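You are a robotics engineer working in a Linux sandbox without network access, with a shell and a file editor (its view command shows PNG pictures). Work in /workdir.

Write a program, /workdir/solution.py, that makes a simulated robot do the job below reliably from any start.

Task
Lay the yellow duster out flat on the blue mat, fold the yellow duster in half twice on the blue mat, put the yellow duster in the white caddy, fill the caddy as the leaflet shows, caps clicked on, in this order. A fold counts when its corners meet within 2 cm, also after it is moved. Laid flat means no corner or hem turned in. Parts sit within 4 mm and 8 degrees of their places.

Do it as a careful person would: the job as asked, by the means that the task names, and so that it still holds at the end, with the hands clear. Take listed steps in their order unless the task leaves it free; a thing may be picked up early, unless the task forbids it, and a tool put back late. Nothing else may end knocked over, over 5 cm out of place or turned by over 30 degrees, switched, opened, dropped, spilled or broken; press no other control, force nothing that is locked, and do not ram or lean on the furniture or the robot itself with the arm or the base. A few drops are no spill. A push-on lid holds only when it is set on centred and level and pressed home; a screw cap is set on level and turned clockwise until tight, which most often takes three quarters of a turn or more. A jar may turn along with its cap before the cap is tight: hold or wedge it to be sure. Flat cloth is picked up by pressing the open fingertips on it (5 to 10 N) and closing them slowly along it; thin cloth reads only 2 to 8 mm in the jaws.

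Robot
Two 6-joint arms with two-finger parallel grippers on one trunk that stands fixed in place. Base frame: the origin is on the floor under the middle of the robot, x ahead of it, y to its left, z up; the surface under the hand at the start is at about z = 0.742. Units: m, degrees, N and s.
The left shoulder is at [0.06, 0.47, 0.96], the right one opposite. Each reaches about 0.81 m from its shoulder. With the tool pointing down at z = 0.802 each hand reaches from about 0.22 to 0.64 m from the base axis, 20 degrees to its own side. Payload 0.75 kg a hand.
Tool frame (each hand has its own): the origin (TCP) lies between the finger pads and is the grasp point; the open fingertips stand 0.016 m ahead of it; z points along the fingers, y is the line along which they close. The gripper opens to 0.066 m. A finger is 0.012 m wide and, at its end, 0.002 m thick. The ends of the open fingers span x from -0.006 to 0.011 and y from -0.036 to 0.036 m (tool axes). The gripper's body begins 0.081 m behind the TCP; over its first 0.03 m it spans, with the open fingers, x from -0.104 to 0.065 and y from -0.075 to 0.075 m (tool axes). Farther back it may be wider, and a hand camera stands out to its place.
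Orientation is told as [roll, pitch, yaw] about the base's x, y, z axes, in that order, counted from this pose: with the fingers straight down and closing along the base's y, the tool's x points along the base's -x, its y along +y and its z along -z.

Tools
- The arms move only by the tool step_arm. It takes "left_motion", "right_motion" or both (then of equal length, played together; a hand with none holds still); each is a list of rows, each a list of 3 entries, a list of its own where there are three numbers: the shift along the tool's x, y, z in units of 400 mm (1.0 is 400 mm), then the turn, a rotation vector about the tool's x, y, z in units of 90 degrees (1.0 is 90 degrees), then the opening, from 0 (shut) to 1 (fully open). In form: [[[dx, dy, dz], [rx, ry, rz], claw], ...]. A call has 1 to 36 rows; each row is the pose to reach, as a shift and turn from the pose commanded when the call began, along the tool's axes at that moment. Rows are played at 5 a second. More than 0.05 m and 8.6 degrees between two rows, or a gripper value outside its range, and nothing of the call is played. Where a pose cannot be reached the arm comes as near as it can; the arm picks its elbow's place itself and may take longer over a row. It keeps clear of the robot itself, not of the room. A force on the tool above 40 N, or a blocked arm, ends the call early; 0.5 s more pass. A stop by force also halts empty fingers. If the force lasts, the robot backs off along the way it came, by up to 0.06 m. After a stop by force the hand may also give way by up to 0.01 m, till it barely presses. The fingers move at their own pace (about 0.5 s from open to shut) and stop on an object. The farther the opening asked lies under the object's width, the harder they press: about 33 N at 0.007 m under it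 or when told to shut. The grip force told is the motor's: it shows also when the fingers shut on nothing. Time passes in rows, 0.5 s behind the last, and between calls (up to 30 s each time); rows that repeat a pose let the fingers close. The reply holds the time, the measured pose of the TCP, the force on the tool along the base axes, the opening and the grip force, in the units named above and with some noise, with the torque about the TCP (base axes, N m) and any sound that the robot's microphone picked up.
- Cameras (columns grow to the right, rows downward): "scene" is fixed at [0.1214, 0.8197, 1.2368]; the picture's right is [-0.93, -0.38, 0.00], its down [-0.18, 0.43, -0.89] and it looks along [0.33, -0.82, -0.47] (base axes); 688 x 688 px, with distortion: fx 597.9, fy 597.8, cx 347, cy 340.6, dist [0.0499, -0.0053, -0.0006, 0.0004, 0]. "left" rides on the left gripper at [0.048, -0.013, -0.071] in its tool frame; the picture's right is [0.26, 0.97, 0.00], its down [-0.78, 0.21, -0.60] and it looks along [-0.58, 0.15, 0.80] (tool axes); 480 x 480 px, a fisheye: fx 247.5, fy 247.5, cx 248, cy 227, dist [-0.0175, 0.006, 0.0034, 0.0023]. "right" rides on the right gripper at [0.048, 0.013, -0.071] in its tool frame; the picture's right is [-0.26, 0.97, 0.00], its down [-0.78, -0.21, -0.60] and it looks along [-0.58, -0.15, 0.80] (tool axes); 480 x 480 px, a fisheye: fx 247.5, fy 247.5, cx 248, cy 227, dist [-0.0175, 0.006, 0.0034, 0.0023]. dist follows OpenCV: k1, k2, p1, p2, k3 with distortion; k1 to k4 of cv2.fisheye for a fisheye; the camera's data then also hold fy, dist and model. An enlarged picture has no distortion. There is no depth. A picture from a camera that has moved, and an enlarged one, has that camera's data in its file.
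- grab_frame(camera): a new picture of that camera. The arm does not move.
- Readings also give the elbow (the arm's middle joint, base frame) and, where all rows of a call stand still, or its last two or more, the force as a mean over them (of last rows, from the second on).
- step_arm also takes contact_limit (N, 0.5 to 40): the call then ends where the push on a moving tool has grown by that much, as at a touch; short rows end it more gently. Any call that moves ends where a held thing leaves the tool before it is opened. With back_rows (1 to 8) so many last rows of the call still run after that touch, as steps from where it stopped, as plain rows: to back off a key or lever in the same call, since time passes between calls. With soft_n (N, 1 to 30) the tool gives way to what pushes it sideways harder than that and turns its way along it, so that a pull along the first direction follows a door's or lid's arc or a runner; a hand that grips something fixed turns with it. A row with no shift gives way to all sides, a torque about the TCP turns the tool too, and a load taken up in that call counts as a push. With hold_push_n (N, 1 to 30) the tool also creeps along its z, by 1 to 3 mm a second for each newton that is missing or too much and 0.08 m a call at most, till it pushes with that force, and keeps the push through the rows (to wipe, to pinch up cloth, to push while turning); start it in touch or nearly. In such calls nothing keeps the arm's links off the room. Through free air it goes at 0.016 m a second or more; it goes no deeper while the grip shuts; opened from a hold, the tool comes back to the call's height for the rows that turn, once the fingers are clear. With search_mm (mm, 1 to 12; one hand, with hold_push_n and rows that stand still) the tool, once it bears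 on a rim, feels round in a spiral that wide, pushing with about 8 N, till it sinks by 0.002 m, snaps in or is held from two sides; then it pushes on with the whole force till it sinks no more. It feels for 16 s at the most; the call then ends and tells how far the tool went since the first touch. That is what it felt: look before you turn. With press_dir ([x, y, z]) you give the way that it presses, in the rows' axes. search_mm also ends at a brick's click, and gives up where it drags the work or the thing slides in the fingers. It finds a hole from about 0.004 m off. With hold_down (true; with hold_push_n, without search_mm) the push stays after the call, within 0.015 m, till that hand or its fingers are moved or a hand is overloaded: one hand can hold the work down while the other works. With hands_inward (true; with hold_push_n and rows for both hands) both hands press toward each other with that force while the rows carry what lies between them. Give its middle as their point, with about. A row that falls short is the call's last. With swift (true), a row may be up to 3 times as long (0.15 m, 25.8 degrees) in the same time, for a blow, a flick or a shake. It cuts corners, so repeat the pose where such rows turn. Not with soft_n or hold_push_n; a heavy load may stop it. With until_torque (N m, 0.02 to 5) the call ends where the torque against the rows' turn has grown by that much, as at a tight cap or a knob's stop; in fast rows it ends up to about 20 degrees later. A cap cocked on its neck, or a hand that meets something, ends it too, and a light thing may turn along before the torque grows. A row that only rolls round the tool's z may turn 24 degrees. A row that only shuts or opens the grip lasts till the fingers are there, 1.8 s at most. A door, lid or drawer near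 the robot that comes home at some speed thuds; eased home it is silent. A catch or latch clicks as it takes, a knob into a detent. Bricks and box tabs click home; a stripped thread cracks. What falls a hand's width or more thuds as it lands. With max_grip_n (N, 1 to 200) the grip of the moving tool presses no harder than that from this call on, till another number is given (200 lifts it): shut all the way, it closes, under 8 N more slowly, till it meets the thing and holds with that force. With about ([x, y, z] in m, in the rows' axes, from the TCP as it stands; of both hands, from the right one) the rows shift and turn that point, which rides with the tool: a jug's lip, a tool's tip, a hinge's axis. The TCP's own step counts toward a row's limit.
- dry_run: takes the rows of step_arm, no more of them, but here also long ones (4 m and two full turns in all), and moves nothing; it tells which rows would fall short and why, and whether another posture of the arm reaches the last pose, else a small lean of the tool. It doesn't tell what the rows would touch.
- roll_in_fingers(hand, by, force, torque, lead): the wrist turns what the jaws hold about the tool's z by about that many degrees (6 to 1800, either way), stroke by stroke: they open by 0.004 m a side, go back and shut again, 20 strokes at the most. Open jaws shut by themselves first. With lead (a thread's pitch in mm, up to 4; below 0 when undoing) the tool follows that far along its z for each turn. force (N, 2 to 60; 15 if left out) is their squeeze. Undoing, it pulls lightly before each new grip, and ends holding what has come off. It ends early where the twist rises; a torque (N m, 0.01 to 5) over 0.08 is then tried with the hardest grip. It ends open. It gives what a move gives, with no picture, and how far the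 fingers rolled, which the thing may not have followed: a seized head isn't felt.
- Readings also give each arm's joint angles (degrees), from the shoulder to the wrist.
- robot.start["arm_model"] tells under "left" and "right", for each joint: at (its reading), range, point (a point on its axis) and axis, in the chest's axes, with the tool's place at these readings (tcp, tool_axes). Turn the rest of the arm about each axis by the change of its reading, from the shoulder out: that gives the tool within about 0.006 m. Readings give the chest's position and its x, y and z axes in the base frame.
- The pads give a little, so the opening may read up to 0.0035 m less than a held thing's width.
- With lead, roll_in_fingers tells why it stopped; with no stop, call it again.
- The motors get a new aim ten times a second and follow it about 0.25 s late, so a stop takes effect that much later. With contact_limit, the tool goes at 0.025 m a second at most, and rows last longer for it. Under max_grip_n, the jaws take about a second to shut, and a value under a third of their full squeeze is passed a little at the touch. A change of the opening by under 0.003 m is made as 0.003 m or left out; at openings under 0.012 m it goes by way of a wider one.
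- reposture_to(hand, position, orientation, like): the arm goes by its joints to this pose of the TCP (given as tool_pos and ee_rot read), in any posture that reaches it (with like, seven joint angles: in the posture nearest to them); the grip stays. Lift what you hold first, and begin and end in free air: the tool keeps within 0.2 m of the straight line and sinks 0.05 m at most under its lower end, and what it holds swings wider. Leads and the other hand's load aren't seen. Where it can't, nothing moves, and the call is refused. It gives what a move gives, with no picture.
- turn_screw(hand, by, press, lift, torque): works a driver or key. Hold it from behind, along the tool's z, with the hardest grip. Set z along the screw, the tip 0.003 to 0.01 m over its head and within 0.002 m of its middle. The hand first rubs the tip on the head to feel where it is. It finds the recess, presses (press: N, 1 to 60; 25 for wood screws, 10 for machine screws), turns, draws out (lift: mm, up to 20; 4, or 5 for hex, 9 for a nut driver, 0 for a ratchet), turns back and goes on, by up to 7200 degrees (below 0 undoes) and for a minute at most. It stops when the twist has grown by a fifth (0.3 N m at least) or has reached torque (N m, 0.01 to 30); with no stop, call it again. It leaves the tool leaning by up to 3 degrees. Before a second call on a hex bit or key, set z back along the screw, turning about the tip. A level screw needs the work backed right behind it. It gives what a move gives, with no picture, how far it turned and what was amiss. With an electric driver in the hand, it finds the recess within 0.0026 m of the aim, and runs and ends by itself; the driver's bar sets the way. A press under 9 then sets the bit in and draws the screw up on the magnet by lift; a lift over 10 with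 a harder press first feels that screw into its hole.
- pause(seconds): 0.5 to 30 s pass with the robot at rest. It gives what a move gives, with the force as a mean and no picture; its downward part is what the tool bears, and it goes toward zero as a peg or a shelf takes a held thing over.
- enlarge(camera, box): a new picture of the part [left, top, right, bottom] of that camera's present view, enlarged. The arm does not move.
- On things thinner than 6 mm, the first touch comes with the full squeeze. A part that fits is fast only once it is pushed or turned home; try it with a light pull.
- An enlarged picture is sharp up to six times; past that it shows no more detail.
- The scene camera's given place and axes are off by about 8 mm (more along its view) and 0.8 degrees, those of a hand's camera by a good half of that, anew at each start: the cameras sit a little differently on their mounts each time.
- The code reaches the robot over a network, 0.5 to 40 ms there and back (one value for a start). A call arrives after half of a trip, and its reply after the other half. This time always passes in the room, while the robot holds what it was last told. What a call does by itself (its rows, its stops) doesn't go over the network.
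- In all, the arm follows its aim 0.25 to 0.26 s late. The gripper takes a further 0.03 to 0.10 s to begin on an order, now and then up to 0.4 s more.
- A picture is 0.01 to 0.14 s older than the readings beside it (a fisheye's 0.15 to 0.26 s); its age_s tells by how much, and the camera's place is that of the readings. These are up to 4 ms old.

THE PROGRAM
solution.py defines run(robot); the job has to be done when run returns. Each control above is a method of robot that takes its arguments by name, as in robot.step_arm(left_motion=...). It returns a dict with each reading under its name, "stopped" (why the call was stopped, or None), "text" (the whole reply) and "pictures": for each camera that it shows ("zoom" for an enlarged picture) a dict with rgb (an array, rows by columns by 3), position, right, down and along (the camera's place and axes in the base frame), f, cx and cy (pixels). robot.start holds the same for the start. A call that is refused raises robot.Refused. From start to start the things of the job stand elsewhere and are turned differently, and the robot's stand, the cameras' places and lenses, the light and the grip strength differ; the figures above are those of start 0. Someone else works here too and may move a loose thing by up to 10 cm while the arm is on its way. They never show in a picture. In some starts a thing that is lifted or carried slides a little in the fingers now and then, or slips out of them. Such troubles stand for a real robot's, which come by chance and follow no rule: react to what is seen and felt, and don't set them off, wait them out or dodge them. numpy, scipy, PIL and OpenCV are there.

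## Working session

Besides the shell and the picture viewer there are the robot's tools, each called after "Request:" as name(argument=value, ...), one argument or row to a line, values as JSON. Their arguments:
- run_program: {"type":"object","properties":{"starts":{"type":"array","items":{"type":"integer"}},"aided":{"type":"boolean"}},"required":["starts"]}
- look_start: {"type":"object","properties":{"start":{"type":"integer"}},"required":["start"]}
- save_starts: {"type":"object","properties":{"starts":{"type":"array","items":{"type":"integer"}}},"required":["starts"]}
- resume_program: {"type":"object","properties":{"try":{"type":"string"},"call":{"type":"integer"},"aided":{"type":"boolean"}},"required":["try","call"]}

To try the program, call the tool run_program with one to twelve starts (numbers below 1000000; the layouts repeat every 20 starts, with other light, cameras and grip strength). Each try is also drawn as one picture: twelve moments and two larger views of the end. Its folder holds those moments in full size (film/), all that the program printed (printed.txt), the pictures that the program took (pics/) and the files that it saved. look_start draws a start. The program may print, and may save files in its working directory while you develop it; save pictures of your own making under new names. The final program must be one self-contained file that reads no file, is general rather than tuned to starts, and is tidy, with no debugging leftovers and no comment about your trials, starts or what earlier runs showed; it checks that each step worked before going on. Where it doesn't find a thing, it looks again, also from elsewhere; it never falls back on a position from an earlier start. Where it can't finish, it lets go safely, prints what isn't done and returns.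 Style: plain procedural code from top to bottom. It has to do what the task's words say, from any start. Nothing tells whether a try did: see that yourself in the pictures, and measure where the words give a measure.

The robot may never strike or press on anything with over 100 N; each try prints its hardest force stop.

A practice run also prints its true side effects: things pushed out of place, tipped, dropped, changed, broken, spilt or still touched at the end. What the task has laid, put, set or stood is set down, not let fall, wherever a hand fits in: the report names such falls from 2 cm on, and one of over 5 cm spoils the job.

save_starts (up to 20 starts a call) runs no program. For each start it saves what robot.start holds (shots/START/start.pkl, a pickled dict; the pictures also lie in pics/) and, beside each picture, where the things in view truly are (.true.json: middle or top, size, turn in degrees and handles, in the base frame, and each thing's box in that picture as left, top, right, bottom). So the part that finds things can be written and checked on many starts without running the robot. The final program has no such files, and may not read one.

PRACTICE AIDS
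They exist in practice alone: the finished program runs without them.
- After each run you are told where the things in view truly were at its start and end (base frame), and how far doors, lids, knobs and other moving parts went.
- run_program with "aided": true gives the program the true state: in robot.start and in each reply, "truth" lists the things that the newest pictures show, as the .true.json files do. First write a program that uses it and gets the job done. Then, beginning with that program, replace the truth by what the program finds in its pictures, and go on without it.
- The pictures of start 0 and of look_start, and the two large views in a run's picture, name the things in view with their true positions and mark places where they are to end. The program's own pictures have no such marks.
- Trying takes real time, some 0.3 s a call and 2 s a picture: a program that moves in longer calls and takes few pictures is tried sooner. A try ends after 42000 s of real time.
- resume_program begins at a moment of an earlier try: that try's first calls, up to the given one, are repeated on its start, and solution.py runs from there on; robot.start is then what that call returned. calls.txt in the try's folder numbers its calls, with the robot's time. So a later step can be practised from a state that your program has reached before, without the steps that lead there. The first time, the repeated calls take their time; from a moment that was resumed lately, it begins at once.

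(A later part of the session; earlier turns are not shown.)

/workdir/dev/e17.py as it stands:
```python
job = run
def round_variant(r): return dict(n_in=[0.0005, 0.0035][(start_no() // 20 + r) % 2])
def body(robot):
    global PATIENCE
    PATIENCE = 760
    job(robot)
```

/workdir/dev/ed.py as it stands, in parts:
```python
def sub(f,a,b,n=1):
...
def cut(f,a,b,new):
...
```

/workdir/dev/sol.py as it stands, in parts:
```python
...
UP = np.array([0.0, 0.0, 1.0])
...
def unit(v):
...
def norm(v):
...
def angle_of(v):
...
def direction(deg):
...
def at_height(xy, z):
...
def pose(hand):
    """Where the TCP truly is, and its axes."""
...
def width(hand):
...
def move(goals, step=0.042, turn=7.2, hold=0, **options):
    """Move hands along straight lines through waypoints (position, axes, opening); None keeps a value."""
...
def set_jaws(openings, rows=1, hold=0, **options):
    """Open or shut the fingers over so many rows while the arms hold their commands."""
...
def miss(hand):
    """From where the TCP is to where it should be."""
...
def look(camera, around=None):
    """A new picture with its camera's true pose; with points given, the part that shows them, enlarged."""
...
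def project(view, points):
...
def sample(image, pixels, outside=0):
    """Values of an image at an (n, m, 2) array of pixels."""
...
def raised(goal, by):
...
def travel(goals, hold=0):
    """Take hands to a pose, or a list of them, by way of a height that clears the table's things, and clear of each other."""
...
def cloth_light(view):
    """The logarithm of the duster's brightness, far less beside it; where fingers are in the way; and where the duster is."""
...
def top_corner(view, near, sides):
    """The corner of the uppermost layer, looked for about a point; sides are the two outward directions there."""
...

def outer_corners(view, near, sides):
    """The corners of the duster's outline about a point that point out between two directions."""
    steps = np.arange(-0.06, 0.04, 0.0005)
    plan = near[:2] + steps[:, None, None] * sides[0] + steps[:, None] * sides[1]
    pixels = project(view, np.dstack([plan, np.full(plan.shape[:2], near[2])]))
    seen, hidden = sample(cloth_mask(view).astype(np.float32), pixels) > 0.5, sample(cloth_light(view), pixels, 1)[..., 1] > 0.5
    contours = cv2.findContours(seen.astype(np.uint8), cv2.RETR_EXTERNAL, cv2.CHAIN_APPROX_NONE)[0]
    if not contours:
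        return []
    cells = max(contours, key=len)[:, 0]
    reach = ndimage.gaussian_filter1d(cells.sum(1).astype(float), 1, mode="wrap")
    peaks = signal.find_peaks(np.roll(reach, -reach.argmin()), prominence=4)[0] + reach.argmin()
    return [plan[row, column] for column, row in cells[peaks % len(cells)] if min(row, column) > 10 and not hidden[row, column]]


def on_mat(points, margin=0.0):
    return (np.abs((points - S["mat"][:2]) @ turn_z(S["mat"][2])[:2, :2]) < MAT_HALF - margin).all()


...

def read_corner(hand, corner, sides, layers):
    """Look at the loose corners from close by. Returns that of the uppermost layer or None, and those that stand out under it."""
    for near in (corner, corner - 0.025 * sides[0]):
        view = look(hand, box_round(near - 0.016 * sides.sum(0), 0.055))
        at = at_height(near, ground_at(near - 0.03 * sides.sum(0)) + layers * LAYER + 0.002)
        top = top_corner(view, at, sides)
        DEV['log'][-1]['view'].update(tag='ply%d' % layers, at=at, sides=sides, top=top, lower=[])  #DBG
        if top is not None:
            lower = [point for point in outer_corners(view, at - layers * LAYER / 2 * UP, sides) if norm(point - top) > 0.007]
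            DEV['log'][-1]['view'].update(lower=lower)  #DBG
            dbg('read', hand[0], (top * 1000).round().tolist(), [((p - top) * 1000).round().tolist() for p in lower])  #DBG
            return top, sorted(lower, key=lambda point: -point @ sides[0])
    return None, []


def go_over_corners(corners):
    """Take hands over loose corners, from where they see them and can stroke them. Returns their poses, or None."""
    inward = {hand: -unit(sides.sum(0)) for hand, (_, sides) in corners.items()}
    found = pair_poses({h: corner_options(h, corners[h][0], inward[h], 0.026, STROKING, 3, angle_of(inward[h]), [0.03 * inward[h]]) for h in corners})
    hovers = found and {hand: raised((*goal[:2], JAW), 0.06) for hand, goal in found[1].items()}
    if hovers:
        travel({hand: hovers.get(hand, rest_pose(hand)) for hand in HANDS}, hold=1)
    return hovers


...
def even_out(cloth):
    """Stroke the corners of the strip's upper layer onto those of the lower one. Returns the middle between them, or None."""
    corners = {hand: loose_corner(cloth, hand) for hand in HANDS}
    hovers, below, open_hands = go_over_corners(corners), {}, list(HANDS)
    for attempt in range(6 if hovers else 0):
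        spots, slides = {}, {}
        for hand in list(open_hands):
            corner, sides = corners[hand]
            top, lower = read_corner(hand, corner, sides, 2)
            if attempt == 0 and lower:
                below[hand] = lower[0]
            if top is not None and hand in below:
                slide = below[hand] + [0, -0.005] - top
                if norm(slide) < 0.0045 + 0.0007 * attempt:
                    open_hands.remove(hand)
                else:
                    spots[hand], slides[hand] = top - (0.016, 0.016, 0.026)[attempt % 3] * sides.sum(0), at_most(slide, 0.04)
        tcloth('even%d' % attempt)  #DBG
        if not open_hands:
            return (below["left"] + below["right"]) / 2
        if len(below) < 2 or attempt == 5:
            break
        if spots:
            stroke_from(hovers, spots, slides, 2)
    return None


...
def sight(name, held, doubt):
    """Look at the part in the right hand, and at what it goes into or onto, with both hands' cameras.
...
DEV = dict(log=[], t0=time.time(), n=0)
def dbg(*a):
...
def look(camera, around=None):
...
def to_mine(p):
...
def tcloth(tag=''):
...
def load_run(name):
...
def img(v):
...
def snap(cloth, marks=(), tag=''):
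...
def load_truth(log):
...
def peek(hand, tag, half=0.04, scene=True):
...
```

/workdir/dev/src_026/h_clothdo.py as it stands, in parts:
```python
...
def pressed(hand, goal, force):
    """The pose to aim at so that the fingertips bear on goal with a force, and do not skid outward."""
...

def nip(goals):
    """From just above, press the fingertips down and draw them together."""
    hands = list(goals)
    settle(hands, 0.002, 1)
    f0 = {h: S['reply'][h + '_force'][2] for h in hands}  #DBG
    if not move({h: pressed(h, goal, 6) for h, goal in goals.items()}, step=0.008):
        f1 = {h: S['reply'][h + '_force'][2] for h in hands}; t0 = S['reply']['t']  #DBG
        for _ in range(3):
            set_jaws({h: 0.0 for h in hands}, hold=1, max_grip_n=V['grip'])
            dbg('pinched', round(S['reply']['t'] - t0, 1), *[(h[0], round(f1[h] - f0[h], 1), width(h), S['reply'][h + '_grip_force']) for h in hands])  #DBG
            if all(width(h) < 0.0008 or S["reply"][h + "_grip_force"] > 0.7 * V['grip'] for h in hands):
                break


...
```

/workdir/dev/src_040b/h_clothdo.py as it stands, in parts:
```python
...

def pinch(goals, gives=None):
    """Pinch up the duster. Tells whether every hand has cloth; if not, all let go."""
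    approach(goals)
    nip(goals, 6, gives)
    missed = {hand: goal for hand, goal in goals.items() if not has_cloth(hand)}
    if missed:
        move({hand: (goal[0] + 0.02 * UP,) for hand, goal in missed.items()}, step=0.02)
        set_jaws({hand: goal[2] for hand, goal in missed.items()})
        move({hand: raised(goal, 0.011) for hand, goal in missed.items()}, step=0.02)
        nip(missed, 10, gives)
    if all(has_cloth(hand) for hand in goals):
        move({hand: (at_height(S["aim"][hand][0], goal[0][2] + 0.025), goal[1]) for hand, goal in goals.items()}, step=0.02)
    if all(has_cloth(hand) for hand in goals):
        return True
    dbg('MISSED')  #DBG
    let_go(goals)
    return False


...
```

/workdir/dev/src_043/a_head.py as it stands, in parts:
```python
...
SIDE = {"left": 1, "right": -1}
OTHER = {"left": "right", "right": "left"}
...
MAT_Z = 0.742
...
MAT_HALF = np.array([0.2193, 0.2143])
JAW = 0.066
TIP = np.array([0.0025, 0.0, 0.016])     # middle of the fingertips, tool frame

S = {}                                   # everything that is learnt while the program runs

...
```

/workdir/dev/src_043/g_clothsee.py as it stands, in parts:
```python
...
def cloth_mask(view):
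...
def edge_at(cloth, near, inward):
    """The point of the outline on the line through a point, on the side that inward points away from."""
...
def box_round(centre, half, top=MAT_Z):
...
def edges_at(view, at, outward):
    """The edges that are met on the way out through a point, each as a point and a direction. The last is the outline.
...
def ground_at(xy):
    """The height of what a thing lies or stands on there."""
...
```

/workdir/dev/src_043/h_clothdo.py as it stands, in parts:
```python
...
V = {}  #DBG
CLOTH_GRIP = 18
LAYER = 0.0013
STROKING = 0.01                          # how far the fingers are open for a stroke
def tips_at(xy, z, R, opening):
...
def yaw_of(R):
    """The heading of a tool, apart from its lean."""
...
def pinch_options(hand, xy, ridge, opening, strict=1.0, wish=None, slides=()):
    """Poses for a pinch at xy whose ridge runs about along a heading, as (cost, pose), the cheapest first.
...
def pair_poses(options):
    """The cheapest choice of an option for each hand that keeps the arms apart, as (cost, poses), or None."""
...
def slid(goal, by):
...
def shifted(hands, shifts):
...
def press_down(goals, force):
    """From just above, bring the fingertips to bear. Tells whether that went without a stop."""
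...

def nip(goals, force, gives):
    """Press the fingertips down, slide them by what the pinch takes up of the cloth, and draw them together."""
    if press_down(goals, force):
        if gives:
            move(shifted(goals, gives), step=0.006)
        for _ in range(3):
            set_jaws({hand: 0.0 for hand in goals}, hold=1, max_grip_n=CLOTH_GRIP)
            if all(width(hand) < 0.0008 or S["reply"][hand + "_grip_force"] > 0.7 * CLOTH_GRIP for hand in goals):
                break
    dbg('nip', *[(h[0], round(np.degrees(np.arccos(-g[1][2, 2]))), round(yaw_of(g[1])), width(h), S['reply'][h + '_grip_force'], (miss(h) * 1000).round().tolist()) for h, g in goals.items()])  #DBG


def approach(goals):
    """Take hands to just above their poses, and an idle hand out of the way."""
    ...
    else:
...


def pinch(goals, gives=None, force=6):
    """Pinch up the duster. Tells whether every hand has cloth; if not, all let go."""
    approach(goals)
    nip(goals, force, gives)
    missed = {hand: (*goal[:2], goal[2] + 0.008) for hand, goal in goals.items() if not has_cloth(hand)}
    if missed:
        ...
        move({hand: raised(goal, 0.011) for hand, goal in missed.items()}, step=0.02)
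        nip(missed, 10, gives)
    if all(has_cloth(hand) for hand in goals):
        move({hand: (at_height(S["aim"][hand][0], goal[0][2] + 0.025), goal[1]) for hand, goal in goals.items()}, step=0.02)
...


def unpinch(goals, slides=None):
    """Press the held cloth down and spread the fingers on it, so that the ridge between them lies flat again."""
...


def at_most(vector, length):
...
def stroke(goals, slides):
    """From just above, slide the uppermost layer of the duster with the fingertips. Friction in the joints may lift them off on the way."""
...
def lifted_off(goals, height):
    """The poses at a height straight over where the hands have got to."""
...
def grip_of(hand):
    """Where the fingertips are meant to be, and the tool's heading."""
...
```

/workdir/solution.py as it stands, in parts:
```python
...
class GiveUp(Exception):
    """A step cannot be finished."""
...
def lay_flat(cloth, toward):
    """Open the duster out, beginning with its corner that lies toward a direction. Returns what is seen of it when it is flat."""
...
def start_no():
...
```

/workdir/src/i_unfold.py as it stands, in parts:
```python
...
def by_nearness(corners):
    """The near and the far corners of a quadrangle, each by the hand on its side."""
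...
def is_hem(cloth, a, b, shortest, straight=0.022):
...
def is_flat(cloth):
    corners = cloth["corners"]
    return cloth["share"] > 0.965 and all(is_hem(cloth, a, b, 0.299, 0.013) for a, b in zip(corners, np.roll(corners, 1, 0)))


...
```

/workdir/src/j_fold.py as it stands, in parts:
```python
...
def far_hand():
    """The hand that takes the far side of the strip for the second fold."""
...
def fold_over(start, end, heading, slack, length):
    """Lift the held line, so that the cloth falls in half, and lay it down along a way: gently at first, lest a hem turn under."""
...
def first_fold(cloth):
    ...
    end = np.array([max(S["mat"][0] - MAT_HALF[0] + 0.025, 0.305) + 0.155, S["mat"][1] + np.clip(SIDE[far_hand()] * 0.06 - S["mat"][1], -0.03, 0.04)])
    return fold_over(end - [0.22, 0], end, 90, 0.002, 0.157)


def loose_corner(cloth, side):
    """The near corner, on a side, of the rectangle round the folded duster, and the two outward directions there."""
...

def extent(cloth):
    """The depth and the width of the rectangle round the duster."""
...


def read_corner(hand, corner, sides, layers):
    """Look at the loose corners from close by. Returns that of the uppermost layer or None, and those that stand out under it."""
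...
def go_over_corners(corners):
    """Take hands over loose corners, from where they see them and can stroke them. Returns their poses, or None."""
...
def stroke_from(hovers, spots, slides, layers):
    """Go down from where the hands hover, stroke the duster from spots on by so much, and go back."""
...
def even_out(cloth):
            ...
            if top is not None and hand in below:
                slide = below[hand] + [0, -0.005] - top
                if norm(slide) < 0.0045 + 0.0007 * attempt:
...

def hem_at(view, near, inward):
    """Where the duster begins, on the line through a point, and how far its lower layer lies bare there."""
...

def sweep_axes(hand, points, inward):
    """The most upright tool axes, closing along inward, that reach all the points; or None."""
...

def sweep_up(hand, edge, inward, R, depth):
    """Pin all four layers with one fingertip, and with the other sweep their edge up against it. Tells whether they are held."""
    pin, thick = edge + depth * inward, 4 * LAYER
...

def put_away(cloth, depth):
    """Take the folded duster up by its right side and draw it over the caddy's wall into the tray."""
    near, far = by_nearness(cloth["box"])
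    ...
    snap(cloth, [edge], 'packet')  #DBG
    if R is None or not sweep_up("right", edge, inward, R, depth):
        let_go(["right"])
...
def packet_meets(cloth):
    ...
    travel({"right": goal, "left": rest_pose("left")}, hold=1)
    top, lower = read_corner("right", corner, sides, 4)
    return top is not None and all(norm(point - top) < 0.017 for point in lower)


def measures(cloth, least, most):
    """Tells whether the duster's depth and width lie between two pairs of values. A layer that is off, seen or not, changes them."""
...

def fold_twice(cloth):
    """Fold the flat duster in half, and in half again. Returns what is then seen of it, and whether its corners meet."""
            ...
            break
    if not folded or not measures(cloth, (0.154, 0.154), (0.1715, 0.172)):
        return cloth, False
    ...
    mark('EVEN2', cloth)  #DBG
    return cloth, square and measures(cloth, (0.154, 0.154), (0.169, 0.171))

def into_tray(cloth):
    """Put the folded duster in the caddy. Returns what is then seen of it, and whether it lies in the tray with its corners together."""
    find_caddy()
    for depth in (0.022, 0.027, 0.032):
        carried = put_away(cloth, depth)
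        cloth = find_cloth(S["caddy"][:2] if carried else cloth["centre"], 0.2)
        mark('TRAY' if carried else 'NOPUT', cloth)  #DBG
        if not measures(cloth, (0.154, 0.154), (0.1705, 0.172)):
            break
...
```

```bash
cd /workdir; cp -r src dev/src_044; PYTHONPATH=dev python3 - <<'E'
from ed import *
H='src/h_clothdo.py'; J='src/j_fold.py'; I='src/i_unfold.py'; G='src/g_clothsee.py'
cut(H,'def nip(goals, force, gives):','def approach(goals):','''def nip(goals):
    """Draw the pressing fingertips together."""
    for _ in range(3):
        set_jaws({hand: 0.0 for hand in goals}, hold=1, max_grip_n=CLOTH_GRIP)
        if all(width(hand) < 0.0008 or S["reply"][hand + "_grip_force"] > 0.7 * CLOTH_GRIP for hand in goals):
            break
    dbg('nip', *[(h[0], round(np.degrees(np.arccos(-g[1][2, 2]))), round(yaw_of(g[1])), width(h), S['reply'][h + '_grip_force'], (miss(h) * 1000).round().tolist()) for h, g in goals.items()])  #DBG


''')
sub(H,'''def pinch(goals, gives=None, force=6):
    """Pinch up the duster. Tells whether every hand has cloth; if not, all let go."""
    approach(goals)
    nip(goals, force, gives)
''','''def take_up(goals):
    """With the fingertips pressed on it, pinch the duster and lift it a little. Tells whether every hand has cloth; if not, all let go."""
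    nip(goals)
''')
sub(H,'''        nip(missed, 10, gives)
''','''        press_down(missed, 10)
        nip(missed)
''')
sub(H,'''def unpinch(goals''','''def pinch(goals, gives=None):
    """Press the fingertips down, slide them by what the pinch takes up of the cloth, and take the duster up."""
    approach(goals)
    if press_down(goals, 6) and gives:
        move(shifted(goals, gives), step=0.006)
    return take_up(goals)


def unpinch(goals''')
sub(I,'cloth["share"] > 0.965 and all(is_hem(cloth, a, b, 0.299, 0.013)','cloth["share"] > 0.98 and all(is_hem(cloth, a, b, 0.299, 0.012)')
sub(J,'end, 90, 0.002, 0.157)','end, 90, -0.002, 0.157)')
sub(J,'slide = below[hand] + [0, -0.005] - top','slide = below[hand] + [0, -0.0065 + 0.0015 * SIDE[hand]] - top')
cut(J,'def hem_at(view, near, inward):','def sweep_axes(','''def hem_at(view, near, inward, z):
    """Where the duster begins, at a height, on the line through a point."""
    line = near + np.arange(-0.03, 0.03, 0.0005)[:, None] * inward
    seen = sample(cloth_mask(view).astype(np.float32), project(view, np.c_[line, np.full(len(line), z)])[None])[0]
    return line[np.argmax(seen > 0.5)]


def margin_at(hand, near, inward):
    """Look at the hem about a point. Returns where the duster begins, and how far its lower layer lies bare there."""
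    view = look(hand, box_round(near + 0.01 * inward, 0.045))
    hem = hem_at(view, near, inward, MAT_Z + 0.001)
    edges = edges_at(view, at_height(hem + 0.005 * inward, MAT_Z + 0.004), -inward)
    DEV['log'][-1]['view'].update(tag='hem', at=at_height(hem, MAT_Z), sides=np.array([-inward, direction(angle_of(inward) + 90)]), top=edges[0][0] if edges else None, lower=[hem])  #DBG
    return hem, max(0.0, (edges[0][0] - hem) @ inward) if edges else 0.0


def press_on_margin(hand, goal, inward, wish):
    """Bring the heels of the leaning fingertips to bear so far inside the hem, by sight. Returns the pose that did it."""
    for attempt in range(3):
        press_down({hand: goal}, 7)
        p, R = pose(hand)
        heels = [p + R @ [HEEL, side * (goal[2] / 2 - 0.004), TIP[2]] for side in (-1, 1)]
        view = look(hand, box_round(heels[0] / 2 + heels[1] / 2, 0.035))
        lack = wish - np.mean([(heel[:2] - hem_at(view, heel[:2], inward, heel[2])) @ inward for heel in heels])
        DEV['log'][-1]['view'].update(tag='heel', heels=heels, hems=[hem_at(view, heel[:2], inward, heel[2]) for heel in heels])  #DBG
        dbg('heel', round((wish - lack) * 1000, 1), 'wish', round(wish * 1000, 1), 'z', round((heels[0][2] - MAT_Z) * 1000, 1))  #DBG
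        if abs(lack) < 0.0016 or attempt == 2:
            break
        goal = slid(goal, at_most(lack * inward, 0.006))
        move({hand: [lifted_off({hand: goal}, 0.012)[hand], raised(goal, 0.025), raised(goal, 0.011)]}, step=0.015)
    move(shifted([hand], {hand: -0.002 * inward}))
    return goal


def second_fold(cloth, hem):
    """Lift the strip by its middle and lay it down toward the caddy.

    At the open side a margin of the lower hem is laid bare: the fingertips pinch that, and the pads take the upper hem with it."""
    far, outer, inner = by_nearness(cloth["corners"])[1], far_hand(), OTHER[far_hand()]
    inward = -loose_corner(cloth, "left")[1][0]
    hem, crease = edge_at(cloth, hem, inward), edge_at(cloth, (far["left"] + far["right"]) / 2 + [0, V['c_off']], -inward)

    def poses():
        leaning = [option for option in pinch_options(inner, hem + 0.0075 * inward, angle_of(inward), 0.044, 20, angle_of(inward))
                   if -option[1][1][2, 2] < np.cos(np.radians(26))]
        found = pair_poses({inner: leaning, outer: pinch_options(outer, crease - 0.006 * inward, angle_of(inward), 0.044, 20, angle_of(inward))})
        return found and found[1]

    goals = poses()
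    snap(cloth, goals, 'strip')  #DBG
    if not goals:
        return False
    travel({inner: raised(goals[inner], 0.05), outer: raised(slid(goals[outer], [0.01, SIDE[outer] * 0.17]), 0.13)}, hold=1)
    for attempt in range(4):
        hem, bare = margin_at(inner, hem, inward)
        dbg('hem', hem.round(4), crease.round(4), 'bare', round(bare * 1000))  #DBG
        goals, lack = poses() or goals, 0.008 - bare
        if abs(lack) < 0.0021 or attempt == 3:
            break
        pushing = {inner: raised(slid(goals[inner], (bare + 0.0095) * inward), 2 * LAYER)}
        approach(pushing)
        stroke(pushing, {inner: (lack + 0.0025 * np.sign(lack)) * inward})
        move({inner: [lifted_off(pushing, 0.02)[inner], raised(goals[inner], 0.05)]}, step=0.025, hold=1)
    move({outer: [raised(slid(goals[outer], [0.01, SIDE[outer] * 0.06]), 0.06), raised(goals[outer], 0.05)]})
    approach(goals)
    goals[inner] = press_on_margin(inner, goals[inner], inward, np.clip(bare / 2, 0.003, 0.005))
    press_down({outer: goals[outer]}, 7)
    if not take_up(goals):
        return False
    peek(inner, 'lifted', 0.059)  #DBG
    x = (grip_of("left")[0] + grip_of("right")[0])[0] / 2
    end = np.array([x, max(S["mat"][1] - MAT_HALF[1] + 0.035, -0.1) if outer == "right" else 0.0])
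    reach = np.sqrt(0.72 ** 2 - (grip_of("right")[0][0] - S["shoulder"]["right"][0]) ** 2) + S["shoulder"]["right"][1]
    return fold_over(np.array([x, min(end[1] + 0.23, reach)]), end, 90 + SIDE[inner] * 90, -0.003, 0.137)


def pat_down(hover, hand, tip, outward, layers):
    """Come down aslant on the tip of a corner, so that it lies flat if it stood up, and go back."""
    goal = tips_at(tip - 0.005 * outward, ground_at(tip) + layers * LAYER + 0.001, hover[1], STROKING)
    move({hand: [raised(slid(goal, -0.024 * outward), 0.04), raised(slid(goal, -0.02 * outward), 0.018), raised(slid(goal, -0.002 * outward), 0.005)]}, step=0.02)
    move({hand: pressed(hand, goal, 4)}, step=0.008, hold=1)
    move({hand: [lifted_off({hand: goal}, 0.03)[hand], hover]}, step=0.025, hold=1)


def square_up(cloth):
    """Pat the uppermost of the four corners down, and stroke it toward the others if it lies off them. Tells whether they then meet."""
    corner, sides = loose_corner(cloth, "left")
    hovers, patted = go_over_corners({"left": (corner, sides)}), False
    for attempt in range(7 if hovers else 0):
        top, rim, _ = read_corner("left", corner, sides, 4)
        tcloth('sq%d' % attempt)  #DBG
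        if top is None or norm(rim - top) > 0.035:
            return False
        slide = rim - [0.004, 0.001] @ sides - top
        if attempt and norm(slide) > 0.007 + 0.0005 * attempt:
            stroke_from(hovers, {"left": top - 0.016 * sides.sum(0)}, {"left": slide}, 4)
            patted = False
        elif patted:
            return True
        else:
            pat_down(hovers["left"], "left", top, unit(sides.sum(0)), 4)
            patted = True
    return False


''')
sub('src/a_head.py','''TIP = np.array([0.0025, 0.0, 0.016])     # middle of the fingertips, tool frame
''','''TIP = np.array([0.0025, 0.0, 0.016])     # middle of the fingertips, tool frame
HEEL = 0.008                             # how far their edge runs toward the hand's camera
''')
E
grep -n "pinch(\|nip(" src/*.py | grep -v "^src/h_clothdo.*def"; cat dev/plyshow.py
```

```text
src/h_clothdo.py:93:    nip(goals)
src/h_clothdo.py:100:        nip(missed)
src/i_unfold.py:42:                return pinch({hand: goal}) and drag_out(hand)
src/i_unfold.py:82:    if not pinch(goals):
src/i_unfold.py:115:    if not goals or not ends or not pinch(goals, {h: (give + 0.002) * unit(near[OTHER[h]] - near[h]) for h in HANDS}):
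src/i_unfold.py:123:    unpinch(ends, {h: np.array([-0.004, SIDE[h] * (give + 0.005)]) for h in HANDS})
src/j_fold.py:63:    if not found or not pinch(found[1]):
import sys,glob,os,re
sys.path.insert(0,'/workdir/dev')
from sol import *
# plan views of close-ups: plyshow.py pattern tag camera n cols [skip]; true corners digits 1..4 = bottom..top
pat,tag,cam,n,cols=sys.argv[1],sys.argv[2],sys.argv[3],int(sys.argv[4]),int(sys.argv[5]); skip=int(sys.argv[6]) if len(sys.argv)>6 else 0
first=os.environ.get('FIRST'); ims=[]
for d in sorted(sum([glob.glob('/workdir/runs/'+p) for p in pat.split(',')],[])):
    log,views=load_run(os.path.basename(d)); load_truth(log)
    orders=[(int(m[1]),eval(m[2])) for m in re.finditer(r'\[(\d+) \d+s\] ORDER (.*)',open(d+'/dbg.txt').read())]; last=-99
    for v in views:
        if v.get('tag')==tag and cam in (v['camera'],'both'):
            skipit=first and v['n']-last<15; last=v['n']
            if skipit: continue
            img(v); C=to_mine([t for t in v['truth'] if t['name']=='yellow duster'][0]['own_corners'])[[o for k,o in orders if k<v['n']][-1]]
            c,sides=v['at'],v['sides']; s=np.sign(sides[1][1]); g=np.linspace(0.07,-0.025,n)
            P=np.stack([*np.meshgrid(c[0]+g,c[1]-s*g[::-int(s)],indexing='ij'),np.full((n,n),c[2])],-1)
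            im=np.ascontiguousarray(sample(v['rgb'],project(v,P)))
            px=lambda p:(int((P[0,0,1]-p[1])/0.095*n),int((P[0,0,0]-p[0])/0.095*n))
            if v['top'] is not None: cv2.drawMarker(im,px(v['top']),(255,0,0),0,11)
            for o in v['lower']: cv2.circle(im,px(o),4,(255,255,255),1)
            for i,p in enumerate(C):
                q=px(on_plane(v,project(v,p),c[2])[0]); cv2.circle(im,q,1,(0,0,0),-1); cv2.putText(im,str(i+1),(q[0]+2,q[1]-2),0,0.4,(0,0,0),1)
            cv2.putText(im,'%s n%d'%(d[-4:],v['n']),(3,12),0,0.42,(255,255,255),1); ims.append(im)
print(len(ims)); grid(ims[skip:skip+cols*(1300//n)],cols)
```

```bash
cd /workdir; PYTHONPATH=dev python3 - <<'E'
from ed import *
J='src/j_fold.py'; G='src/g_clothsee.py'
cut(G,'def outer_corners(view, near, sides):','def on_mat(','''def outer_corners(view, near, sides):
    """The corners of the duster's outline about a point that point out between two directions, and the corner of the angle that just holds them."""
    steps = np.arange(-0.06, 0.04, 0.0005)
    plan = near[:2] + steps[:, None, None] * sides[0] + steps[:, None] * sides[1]
    pixels = project(view, np.dstack([plan, np.full(plan.shape[:2], near[2])]))
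    seen, hidden = sample(cloth_mask(view).astype(np.float32), pixels) > 0.5, sample(cloth_light(view), pixels, 1)[..., 1] > 0.5
    contours = cv2.findContours(seen.astype(np.uint8), cv2.RETR_EXTERNAL, cv2.CHAIN_APPROX_NONE)[0]
    if not contours:
        return [], near[:2]
    cells = max(contours, key=len)[:, 0]
    reach = ndimage.gaussian_filter1d(cells.sum(1).astype(float), 1, mode="wrap")
    peaks = signal.find_peaks(np.roll(reach, -reach.argmin()), prominence=4)[0] + reach.argmin()
    close = cells[np.abs(cells - cells[reach.argmax()]).max(1) < 60]
    return ([plan[row, column] for column, row in cells[peaks % len(cells)] if min(row, column) > 10 and not hidden[row, column]],
            plan[close[:, 1].max(), close[:, 0].max()])


''')
cut(J,'def read_corner(','def go_over_corners','''def read_corner(hand, corner, sides, layers):
    """Look at the loose corners from close by.

    Returns that of the uppermost layer or None, the corner of the angle that holds them all, and those that stand out under it."""
    for near in (corner, corner - 0.025 * sides[0]):
        view = look(hand, box_round(near - 0.016 * sides.sum(0), 0.055))
        at = at_height(near, ground_at(near - 0.03 * sides.sum(0)) + layers * LAYER + 0.002)
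        top = top_corner(view, at, sides)
        DEV['log'][-1]['view'].update(tag='ply%d' % layers, at=at, sides=sides, top=top, lower=[])  #DBG
        if top is not None:
            outer, rim = outer_corners(view, at - layers * LAYER / 2 * UP, sides)
            lower = [point for point in outer if norm(point - top) > 0.007]
            DEV['log'][-1]['view'].update(lower=lower + [rim])  #DBG
            dbg('read', hand[0], (top * 1000).round().tolist(), 'rim', ((rim - top) * 1000).round().tolist(), [((p - top) * 1000).round().tolist() for p in lower])  #DBG
            return top, rim, sorted(lower, key=lambda point: -point @ sides[0])
    return None, None, []


''')
sub(J,'top, lower = read_corner(hand, corner, sides, 2)','top, _, lower = read_corner(hand, corner, sides, 2)')
E
python3 build.py dev/e17.py; cat > dev/stat26.py <<'E'
import sys,glob,os,re
sys.path.insert(0,'/workdir/dev')
from sol import *
for d in sorted(sum([glob.glob('/workdir/runs/'+p) for p in sys.argv[1:]],[])):
    log,views=load_run(os.path.basename(d)); load_truth(log)
    orders=[(int(m[1]),eval(m[2])) for m in re.finditer(r'\[(\d+) \d+s\] ORDER (.*)',open(d+'/dbg.txt').read())]
    for v in views:
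        if v.get('tag')=='ply4':
            img(v); C=to_mine([t for t in v['truth'] if t['name']=='yellow duster'][0]['own_corners'])[[o for k,o in orders if k<v['n']][-1]]
            at,sides=v['at'],v['sides']; top=top_corner(v,at,sides); outer,rim=outer_corners(v,at-2*LAYER*UP,sides)
            tr=(C[:,:2]@sides.T).max(0); f=lambda x:'%+3d,%+3d'%tuple(np.round(x*1000))
            e=v['p']-at
            print(d[-4:],v['n'],v['camera'][0],'el %d az %d'%(np.degrees(np.arctan2(e[2],norm(e[:2]))),angle_of(e)),'z %d'%((C[3,2]-MAT_Z)*1000),'rim-top',None if top is None else f(sides@(rim-top)),'true',f(tr-sides@C[3,:2]),'rim err',f(sides@rim-tr),'top err',None if top is None else f(sides@(top-C[3,:2])),'s3 %d'%(1000*max(norm(a-b) for a in C for b in C)))
            del v['rgb']; v.pop('hsv',0); v.pop('light',0)
E
python3 dev/stat26.py '044_*' '043_*' '042_*'
```

```text
4800 187 l el 70 az 152 z 10 rim-top  +9, +2 true  +4, +0 rim err  +3, -1 top err  -2, -2 s3 17
4800 195 l el 70 az 151 z 9 rim-top +19, +0 true +14, +0 rim err  +3, -3 top err  -2, -3 s3 28
4800 205 l el 71 az 148 z 9 rim-top  +0, +1 true  +1, +2 rim err  +1, -2 top err  +2, -1 s3 17
4800 213 l el 71 az 150 z 14 rim-top  +9, +3 true  +5, +0 rim err  +1, +2 top err  -3, -2 s3 17
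4800 230 r el 77 az 107 z 15 rim-top  +1, +4 true  +4, +0 rim err  -1, +4 top err  +2, +0 s3 13
4842 169 l el 67 az 150 z 9 rim-top +10, -1 true  +9, +0 rim err  +0, +0 top err  -1, +1 s3 16
4842 176 l el 68 az 151 z 8 rim-top  +9, -1 true  +7, +0 rim err  +1, +0 top err  -1, +1 s3 11
4842 183 l el 68 az 149 z 8 rim-top  +9, -1 true  +6, +0 rim err  +2, -1 top err  -1, +0 s3 9
4842 190 l el 67 az 151 z 10 rim-top +10, -1 true  +8, +0 rim err  +1, -1 top err  -1, +0 s3 11
4842 196 l el 68 az 150 z 9 rim-top  +1, +0 true  +4, +0 rim err  +0, -1 top err  +3, -1 s3 11
4842 214 r el 79 az 111 z 11 rim-top  +1, -1 true  +8, +0 rim err  -3, +2 top err  +4, +3 s3 10
4863 211 l el 67 az 146 z 14 rim-top +40, +0 true +37, +0 rim err  +0, -2 top err  -3, -2 s3 38
4863 220 l el 68 az 144 z 14 rim-top +18, +1 true +17, +0 rim err  +0, -2 top err  -1, -2 s3 28
4863 240 r el 80 az 103 z 18 rim-top +16, -1 true +13, +3 rim err  -1, +1 top err  -4, +5 s3 23
4926 158 l el 67 az 152 z 9 rim-top +14, -1 true +13, +0 rim err  +2, -1 top err  +1, +0 s3 26
4926 165 l el 66 az 154 z 8 rim-top +13, +0 true +11, +0 rim err  +2, -1 top err  +0, -2 s3 23
4926 173 l el 66 az 154 z 8 rim-top +13, +0 true +11, +0 rim err  +2, -2 top err  +0, -2 s3 26
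4926 180 l el 67 az 154 z 7 rim-top +13, +0 true +11, +0 rim err  +2, -2 top err  +0, -2 s3 27
4926 187 l el 67 az 155 z 6 rim-top  +6, +1 true  +6, +0 rim err  +1, +0 top err  +1, -1 s3 31
4926 204 r el 78 az 105 z 11 rim-top  +2, +0 true +13, +0 rim err  -1, +2 top err +11, +3 s3 29
4968 165 l el 69 az 147 z 13 rim-top +12, +1 true  +8, +1 rim err  +1, +1 top err  -4, +2 s3 15
4968 172 l el 70 az 151 z 13 rim-top  +7, +8 true  +3, +4 rim err  +1, +2 top err  -3, -2 s3 13
4968 179 l el 70 az 147 z 12 rim-top +16, +0 true +13, +3 rim err  +0, +0 top err  -3, +3 s3 17
4968 186 l el 70 az 148 z 8 rim-top  -1, +1 true  +0, +5 rim err  -1, +0 top err  -1, +4 s3 13
4968 206 r el 78 az 113 z 13 rim-top  +0, +1 true  +0, +2 rim err  -2, +2 top err  -2, +3 s3 11
4989 167 l el 68 az 161 z 11 rim-top +32,+13 true +36,+12 rim err  +0, +0 top err  +4, -1 s3 37
4989 175 l el 69 az 162 z 10 rim-top  +6,+13 true  +4,+13 rim err  +1, -1 top err  -1, -1 s3 21
4989 181 l el 69 az 162 z 11 rim-top  +1,+13 true  +2,+13 rim err  +0, -1 top err  +2, -1 s3 21
4989 188 l el 69 az 161 z 7 rim-top  +0,+12 true  +0,+13 rim err  +1, -1 top err  +1, +1 s3 23
4989 228 r el 78 az 105 z 14 rim-top  -8,+34 true  +0,+37 rim err -13, -2 top err  -5, +2 s3 51
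5010 195 l el 70 az 155 z 7 rim-top +11, +1 true +12, +0 rim err  +0, +0 top err  +0, -1 s3 16
5010 202 l el 70 az 155 z 8 rim-top +10, +0 true +11, +0 rim err  +0, -1 top err  +1, -1 s3 17
5010 209 l el 70 az 155 z 7 rim-top +11, +1 true +11, +0 rim err  +0, +0 top err  +0, -1 s3 16
5010 216 l el 71 az 153 z 6 rim-top +11, +2 true +12, +0 rim err  +0, +0 top err  +1, -2 s3 17
5010 223 l el 71 az 155 z 5 rim-top  +6, +0 true  +7, +0 rim err  +1, +0 top err  +2, +0 s3 16
5010 240 r el 79 az 105 z 9 rim-top  +1, -1 true  +5, +0 rim err  -2, +1 top err  +2, +2 s3 9
5031 177 l el 71 az 147 z 10 rim-top +21, +6 true +21,+13 rim err  +1, -6 top err  +0, +1 s3 40
5031 185 l el 72 az 146 z 6 rim-top +13, +8 true +15,+15 rim err  +1, -5 top err  +3, +1 s3 40
5031 192 l el 71 az 147 z 5 rim-top +13, +8 true +14,+15 rim err  +1, -5 top err  +2, +1 s3 40
5031 200 l el 71 az 146 z 5 rim-top +14, +8 true +14,+15 rim err  +1, -6 top err  +1, +1 s3 40
5031 208 l el 71 az 147 z 5 rim-top +13, +8 true +14,+15 rim err  +1, -6 top err  +2, +1 s3 40
5031 215 l el 71 az 146 z 6 rim-top +12, +8 true +13,+16 rim err  +1, -6 top err  +2, +2 s3 40
5031 222 l el 71 az 146 z 5 rim-top +13,+10 true +13,+16 rim err  +1, -5 top err  +1, +0 s3 40
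5031 257 r el 78 az 107 z 15 rim-top  +7,+28 true  +5,+31 rim err  -1, +1 top err  -2, +4 s3 41
5073 159 l el 66 az 154 z 14 rim-top +12, +1 true  +9, +1 rim err  +1, -1 top err  -3, -1 s3 19
5073 169 l el 67 az 154 z 13 rim-top +25, +0 true +23, +0 rim err  +0, -1 top err  -2, -1 s3 33
5073 176 l el 66 az 155 z 8 rim-top  +3, -1 true  +6, +1 rim err  +0, -1 top err  +3, +0 s3 14
5073 183 l el 66 az 154 z 10 rim-top  +8, +2 true +11, +0 rim err  +0, +1 top err  +2, -1 s3 15
5073 202 r el 79 az 116 z 14 rim-top  +8, +0 true  +7, +1 rim err  -2, +3 top err  -3, +4 s3 11
5094 161 l el 70 az 144 z 14 rim-top  +8, +2 true  +7, +0 rim err  +0, +1 top err  -2, +0 s3 16
5094 167 l el 70 az 144 z 17 rim-top  +1, +1 true  +3, +3 rim err  -1, +1 top err  +1, +3 s3 21
5094 185 r el 76 az 113 z 18 rim-top  +1, -1 true  +3, +2 rim err  -1, +2 top err  +1, +6 s3 16
5115 223 l el 73 az 150 z 7 rim-top +56, -2 true +53, +0 rim err  +1, -2 top err  -2, +0 s3 53
5115 232 l el 73 az 150 z 4 rim-top +27, +0 true +28, +4 rim err  +0, -3 top err  +1, +1 s3 46
5115 238 l el 74 az 149 z 4 rim-top  -3,+10 true +27, +3 rim err  +0, -4 top err +30,-11 s3 57
5115 247 l el 73 az 152 z 13 rim-top +22, -1 true +20, +0 rim err  +3, -1 top err  +0, +0 s3 28
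5115 256 l el 73 az 150 z 5 rim-top +20, +1 true +21, +7 rim err  +0, -8 top err  +1, -2 s3 62
5115 263 l el 74 az 150 z 6 rim-top +12, +2 true +13,+10 rim err  +0, -8 top err  +1, +0 s3 58
5115 270 l el 74 az 149 z 3 rim-top  +9, +3 true +12,+11 rim err  -1, -6 top err  +1, +2 s3 55
5179 179 l el 68 az 155 z 8 rim-top +15, +0 true +14, +0 rim err  +0, -1 top err  -1, +0 s3 17
5179 186 l el 68 az 157 z 5 rim-top +13, +0 true +13, +0 rim err  +0, +0 top err  -1, +0 s3 15
5179 196 l el 68 az 154 z 5 rim-top +11, +0 true +10, +0 rim err  +2, +0 top err  +0, +0 s3 16
5179 204 l el 68 az 157 z 6 rim-top +12, -2 true  +8, +0 rim err  +3, +0 top err  -1, +1 s3 13
5179 210 l el 68 az 154 z 4 rim-top  +6, +1 true  +6, +0 rim err  +1, +0 top err  +1, +0 s3 13
5179 230 r el 77 az 104 z 9 rim-top  +2, -1 true  +5, +0 rim err  -2, +2 top err  +1, +3 s3 10
5182 168 l el 70 az 149 z 8 rim-top  +4,+28 true  +3,+28 rim err  +1, +1 top err  -1, +1 s3 29
5182 174 l el 70 az 151 z 7 rim-top  +4,+28 true  +6,+27 rim err  +0, +2 top err  +2, +2 s3 28
5182 181 l el 70 az 152 z 7 rim-top  +0,+17 true  +1,+18 rim err  +0, +1 top err  +2, +2 s3 23
5182 199 r el 78 az 107 z 11 rim-top  +0,+11 true  +4,+16 rim err  -1, +3 top err  +3, +8 s3 25
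5232 227 l el 67 az 151 z 15 rim-top +23, +0 true +22, +1 rim err  +2, +1 top err  +0, +1 s3 32
5232 235 l el 68 az 151 z 12 rim-top  +3, +0 true  +6, +1 rim err  +1, +2 top err  +4, +3 s3 20
5232 252 r el 81 az 105 z 18 rim-top  -1, +0 true  +6, +0 rim err  -3, +2 top err  +3, +2 s3 18
5241 177 l el 67 az 139 z 3 rim-top  +6, +0 true +34, +0 rim err -26, +1 top err  +2, +1 s3 58
5241 183 l el 67 az 139 z 3 rim-top  +6, +0 true +35, +0 rim err -27, +1 top err  +1, +1 s3 59
5241 189 l el 67 az 140 z 1 rim-top +21, +2 true +47, +0 rim err -23, +1 top err  +2, -1 s3 68
5241 195 l el 68 az 140 z 2 rim-top +20, +1 true +47, +0 rim err -25, +0 top err  +2, -1 s3 68
5241 203 l el 68 az 140 z 2 rim-top  -1,+14 true +18,+14 rim err -17, +2 top err  +2, +1 s3 55
5241 211 l el 67 az 140 z 1 rim-top  -2,+19 true +11,+20 rim err  -9, +3 top err  +3, +3 s3 48
5241 218 l el 68 az 140 z 1 rim-top  -1,+20 true  +8,+20 rim err  -6, +3 top err  +2, +2 s3 48
5241 240 r el 80 az 109 z 8 rim-top  +0,+25 true +16,+25 rim err -18, +2 top err  -2, +2 s3 51
5303 303 l el 70 az 145 z 10 rim-top +15, +1 true +12, +0 rim err  +2, -1 top err  -1, -2 s3 20
5303 325 r el 78 az 117 z 14 rim-top +20, -1 true +17, +0 rim err  -1, +0 top err  -4, +1 s3 23
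5303 486 l el 69 az 149 z 17 rim-top +17, +0 true +15, +0 rim err  +1, +0 top err  -1, +0 s3 28
5338 208 l el 66 az 152 z 27 rim-top +10, +3 true  +8, +0 rim err  -6, +2 top err  -8, -1 s3 33
5342 215 l el 69 az 156 z 10 rim-top +11, +1 true  +8, +2 rim err  +2, +1 top err  +0, +3 s3 16
5342 381 l el 69 az 155 z 7 rim-top  +6, +0 true  +6, +0 rim err  +0, +1 top err  +0, +1 s3 11
5342 403 r el 77 az 108 z 11 rim-top +10, +0 true  +9, +1 rim err  -1, +4 top err  -2, +4 s3 11
5368 184 l el 70 az 158 z 11 rim-top  +9, +1 true  +5, +1 rim err  +2, +0 top err  -2, +1 s3 17
5368 205 r el 79 az 109 z 17 rim-top  -1,+16 true  +1,+12 rim err  -1, +2 top err  +0, -2 s3 15
5404 202 l el 70 az 151 z 23 rim-top +10, +8 true  +9, +4 rim err  +1, -2 top err  +0, -6 s3 25
5404 224 r el 76 az 105 z 29 rim-top  +0,+29 true  +9,+17 rim err  -2, +2 top err  +7, -9 s3 29
5426 453 l el 71 az 142 z 19 rim-top  +7, +4 true  +6, +0 rim err  +0, +1 top err  -1, -3 s3 20
5452 371 l el 68 az 148 z 6 rim-top  +9, +8 true  +7,+10 rim err  +3, +0 top err  +0, +2 s3 32
5474 187 l el 71 az 146 z 12 rim-top +10, +1 true  +8, +1 rim err  +0, -1 top err  -2, +0 s3 18
5474 209 r el 80 az 116 z 15 rim-top +11, +1 true +11, +2 rim err  -2, +0 top err  -2, +1 s3 17
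5497 191 l el 68 az 148 z 11 rim-top  +9, +0 true  +6, +0 rim err  +0, -2 top err  -3, -2 s3 18
5509 176 l el 64 az 155 z 12 rim-top  +7, +1 true  +7, +4 rim err  +1, +1 top err  +1, +4 s3 18
```

```bash
cd /workdir; PYTHONPATH=dev python3 - <<'E'
from ed import *
J='src/j_fold.py'; G='src/g_clothsee.py'
sub(G,'.max(1) < 60]','.max(1) < 70]')
cut(J,'def extent(cloth):','def read_corner(','''def extent(cloth, within):
    """The duster's depth and width, so far from its left and near sides."""
    corner, sides = loose_corner(cloth, "left")
    inside = (corner - cloth["outline"]) @ sides.T
    return np.ptp(inside[inside[:, 1] < within, 0]), np.ptp(inside[inside[:, 0] < within, 1])


''')
sub(J,'''def sweep_up(hand, edge, inward, R, depth):
    """Pin all four layers with one fingertip, and with the other sweep their edge up against it. Tells whether they are held."""''','''def sweep_up(hand, edge, inward, R, depth):
    """Pin all four layers with one fingertip, and with the other sweep their edge up against it. Tells whether cloth is held."""''')
sub(J,'''def put_away(cloth, depth):
    """Take the folded duster up by its right side and draw it over the caddy's wall into the tray."""''','''def put_away(cloth, depth, thinnest):
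    """Take the folded duster up by its right side and draw it over the caddy's wall into the tray. Too thin a grip holds one layer only."""''')
sub(J,'if R is None or not sweep_up("right", edge, inward, R, depth):','if R is None or not sweep_up("right", edge, inward, R, depth) or width("right") < thinnest:')
sub(J,'''    top, lower = read_corner("right", corner, sides, 4)
    return top is not None and all(norm(point - top) < 0.017 for point in lower)''','''    top, rim, _ = read_corner("right", corner, sides, 4)
    return top is not None and norm(rim - top) < 0.014''')
cut(J,'def measures(','def fold_twice','''def measures(cloth, least, most, within=1.0):
    """Tells whether the duster's depth and width lie between two pairs of values. A layer that is off, seen or not, changes them."""
    dbg('SIZE', [round(x * 1000) for x in extent(cloth, within)], round(cloth['share'], 3))  #DBG
    return np.all(np.less(least, extent(cloth, within)) & np.less(extent(cloth, within), most))


def is_packet(cloth, deepest):
    return cloth["share"] < 0.3 and measures(cloth, (0.154, 0.154), (deepest, 0.173), 0.06)


''')
sub(J,'not measures(cloth, (0.154, 0.154), (0.1715, 0.172))','not is_packet(cloth, 0.176)')
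sub(J,'square and measures(cloth, (0.154, 0.154), (0.169, 0.171))','square and is_packet(cloth, 0.1725)')
sub(J,'''    for depth in (0.022, 0.027, 0.032):
        carried = put_away(cloth, depth)''','''    for depth, thinnest in ((0.018, 0.003), (0.03, 0.0), (0.024, 0.0)):
        carried = put_away(cloth, depth, thinnest)''')
sub(J,'if not measures(cloth, (0.154, 0.154), (0.1705, 0.172)):','if not is_packet(cloth, 0.1695 if carried else 0.176):')
E
cat > dev/e18.py <<'E'
job = run
def round_variant(r): return dict(c_off=[0.001, 0.0025][(start_no() // 20 + r) % 2], peek=1)
def stow_duster(cloth):
    toward = unit([1, -0.35])
    while S["reply"]["t"] < 720:
        cloth, done = fold_twice(lay_flat(cloth, toward))
        if done:
            cloth, done = into_tray(cloth)
        toward = direction(135 if cloth["share"] < 0.4 else 180)
        dbg('VERDICT', done)
    raise GiveUp("time")
def body(robot):
    global PATIENCE
    PATIENCE = 900
    job(robot)
E
python3 build.py dev/e18.py; python3 dev/lint.py solution.py; cat dev/mock.py | head -60; grep -n "extent(" src/*.py
```

```text
# kinematic stand-in for checking cloth code paths offline: python3 dev/mock.py layouts...
import sys,glob; sys.path.insert(0,'/workdir/dev')
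import sol
from sol import *
OUT=[]
def mock(k):
    log,vs=load_run('030_start2406'); DEV['truth']={}
    for g in glob.glob('/workdir/shots/%d/**/*.true.json'%k,recursive=True):
        j=json.load(open(g)); j=j if isinstance(j,list) else j.get('things',j)
        for t in j: DEV['truth'].setdefault(t['name']+('2' if t['name']=='white caddy' and 'centre' in t else ''),t)
    S['mat']=np.r_[truth('blue mat')['top'][:2],0]; S['parts']={}; true_parts(); S['adrift']=set(); S.update({'last seen':{},'stowed':set(),'clicks':0})
    if k==18: del S['parts']['blower']
    for h in HANDS: S['offset'][h]*=0; S['aim'][h]=rest_pose(h); S['joints'][h]=inverse(h,*rest_pose(h)[:2]); S['command'][h]=rest_pose(h)[:2]
    S['reply']['t']=0
    def send(rows,**o):
        n=len(next(iter(rows.values()))); S['reply']['t']+=0.5+0.2*n; ob=obstacles()
        for i in range(n):
            for h,r in rows.items():
                p,R,op=r[i]; S['command'][h]=(p,R); q=inverse(h,p,R,S['joints'][h])
                if np.abs(q-S['joints'][h]).max()>0.6: OUT.append('JUMP %s %s %s'%(h,np.degrees(S['joints'][h]).round(),np.degrees(q).round()))
                if norm(forward(h,q)[0]-p)>0.003: OUT.append('UNREACH %s %s'%(h,p.round(3)))
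                if abs(q[3])>1.5 or abs(q[5])>2.97 or not 0.05<q[4]<2.15: OUT.append('WRIST %s %s'%(h,np.degrees(q).round()))
                S['joints'][h]=q; S['reply'][h+'_grip_width']=max(op,0.002); S['reply'][h+'_grip_force']=30
                S['minr']=min(S['minr'],gap(fine_balls(*pose(h),width(h)),ob))
            S['ming']=min(S['ming'],arms_gap(*[(*pose(h),width(h)) for h in HANDS]))
    sol.send=send; sol.command_for=lambda h,q: forward(h,q)[:2]; sol.look=lambda *a:None; sol.tcloth=sol.snap=sol.checkpoint=lambda *a:None
    sol.hem_at=lambda v,near,out: near
    sol.dbg=lambda *a: OUT.append(' '.join(map(str,a))) if a[0] in('short','lean') else OUT.append(str([x[:3] for x in a[1:]])) if a[0]=='nip' else OUT.append('slack %s'%a[1]) if a[0]=='laid' and a[1] else None
def fake(corners):
    c=np.array(corners,float); c=c if cross(c[1]-c[0],c[2]-c[1])>0 else c[::-1]
    cells=np.zeros(PLAN.shape[:2],np.uint8); cv2.fillPoly(cells,[np.round((c-PLAN[0,0])/CELL)[:,::-1].astype(np.int32)],1)
    o=outline_of(cells); return dict(corners=c,centre=PLAN[cells>0].mean(0),outline=o,tips=outline_tips(o),share=cells.sum()*(CELL/SIDE_LENGTH)**2)
def rect(c,a,b): return fake([c+[-a,b],c+[-a,-b],c+[a,-b],c+[a,b]])
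def step(name,f,*a):
    S['ming']=S['minr']=1; travel({h:survey_pose(h,work_centre()) for h in HANDS}); t=S['reply']['t']; OUT.clear(); c=time.time()
    r=f(*a); print(' ',name,r is not False and r is not None,'t %.0f cpu %.1f arms %.0f room %.0f'%(S['reply']['t']-t,time.time()-c,1000*S['ming'],1000*S['minr']),'|',' | '.join(dict.fromkeys(OUT))[:330])
if __name__=='__main__':
  V.update(steps=12,unp=4,give=0.008,inset=0.018,open=0.032,mid=0.044,mid_in=0.013,c_in=0.022,c_open=0.034,back=0.033,m_in=0.014,m_open=0.04,inset3=0.025,open3=0.06,put='stack',put_unp=1)
  for k in map(int,sys.argv[1:]):
    mock(k); m=S['mat'][:2]; print('LAYOUT',k,m); c=work_centre(); sq=rect(c,.155,.155)
    h=m+[-.135,.34]
    step('fetch',fetch,fake([h+[.097,-.035],h+[.04,.07],h+[-.06,.06],h+[-.06,-.08]]),unit([1,-.35]),0)
    step('kite',lambda:spread_away(best_pair(fake([c+[.16,.16],c+[-.08,.06],c+[-.13,-.12],c+[.02,-.11]]),True,0)))
    step('tri',lambda:spread_away(best_pair(fake([c+[.17,.185],c+[-.12,.1],c+[-.03,-.185]]),False,0)))
    step('toward',spread_toward,sq,0)
    step('smooth',lambda:smooth(rect(c,.148,.148)) or 1)
    step('fold1',first_fold,sq); y=grip_of('left')[0][1]; s=np.sign(y); x=max(m[0]-.2193+.015,.275)+.156; st=rect(np.array([x,y-s*.075]),.156,.075)
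    lo=OTHER[closed_side()]; near,far=by_nearness(st['corners'])
    for row,sg in ((near,1),(far,-1)):
        g=hover_pose(lo,row[lo],unit([sg,-SIDE[lo]])); print('   hover',g and (round(yaw_of(g[1])),round(np.degrees(np.arccos(-g[1][2,2]))),g[0][2].round(3)),end='')
    print()
    step('fold2',second_fold,st); e=(grip_of('left')[0]+grip_of('right')[0])/2
    for V['put'] in ('stack','closed'): step('put'+V['put'],put_away,rect(e-[.075,0],.075,.075))
src/j_fold.py:75:def extent(cloth, within):
src/j_fold.py:320:    dbg('SIZE', [round(x * 1000) for x in extent(cloth, within)], round(cloth['share'], 3))  #DBG
src/j_fold.py:321:    return np.all(np.less(least, extent(cloth, within)) & np.less(extent(cloth, within), most))
```

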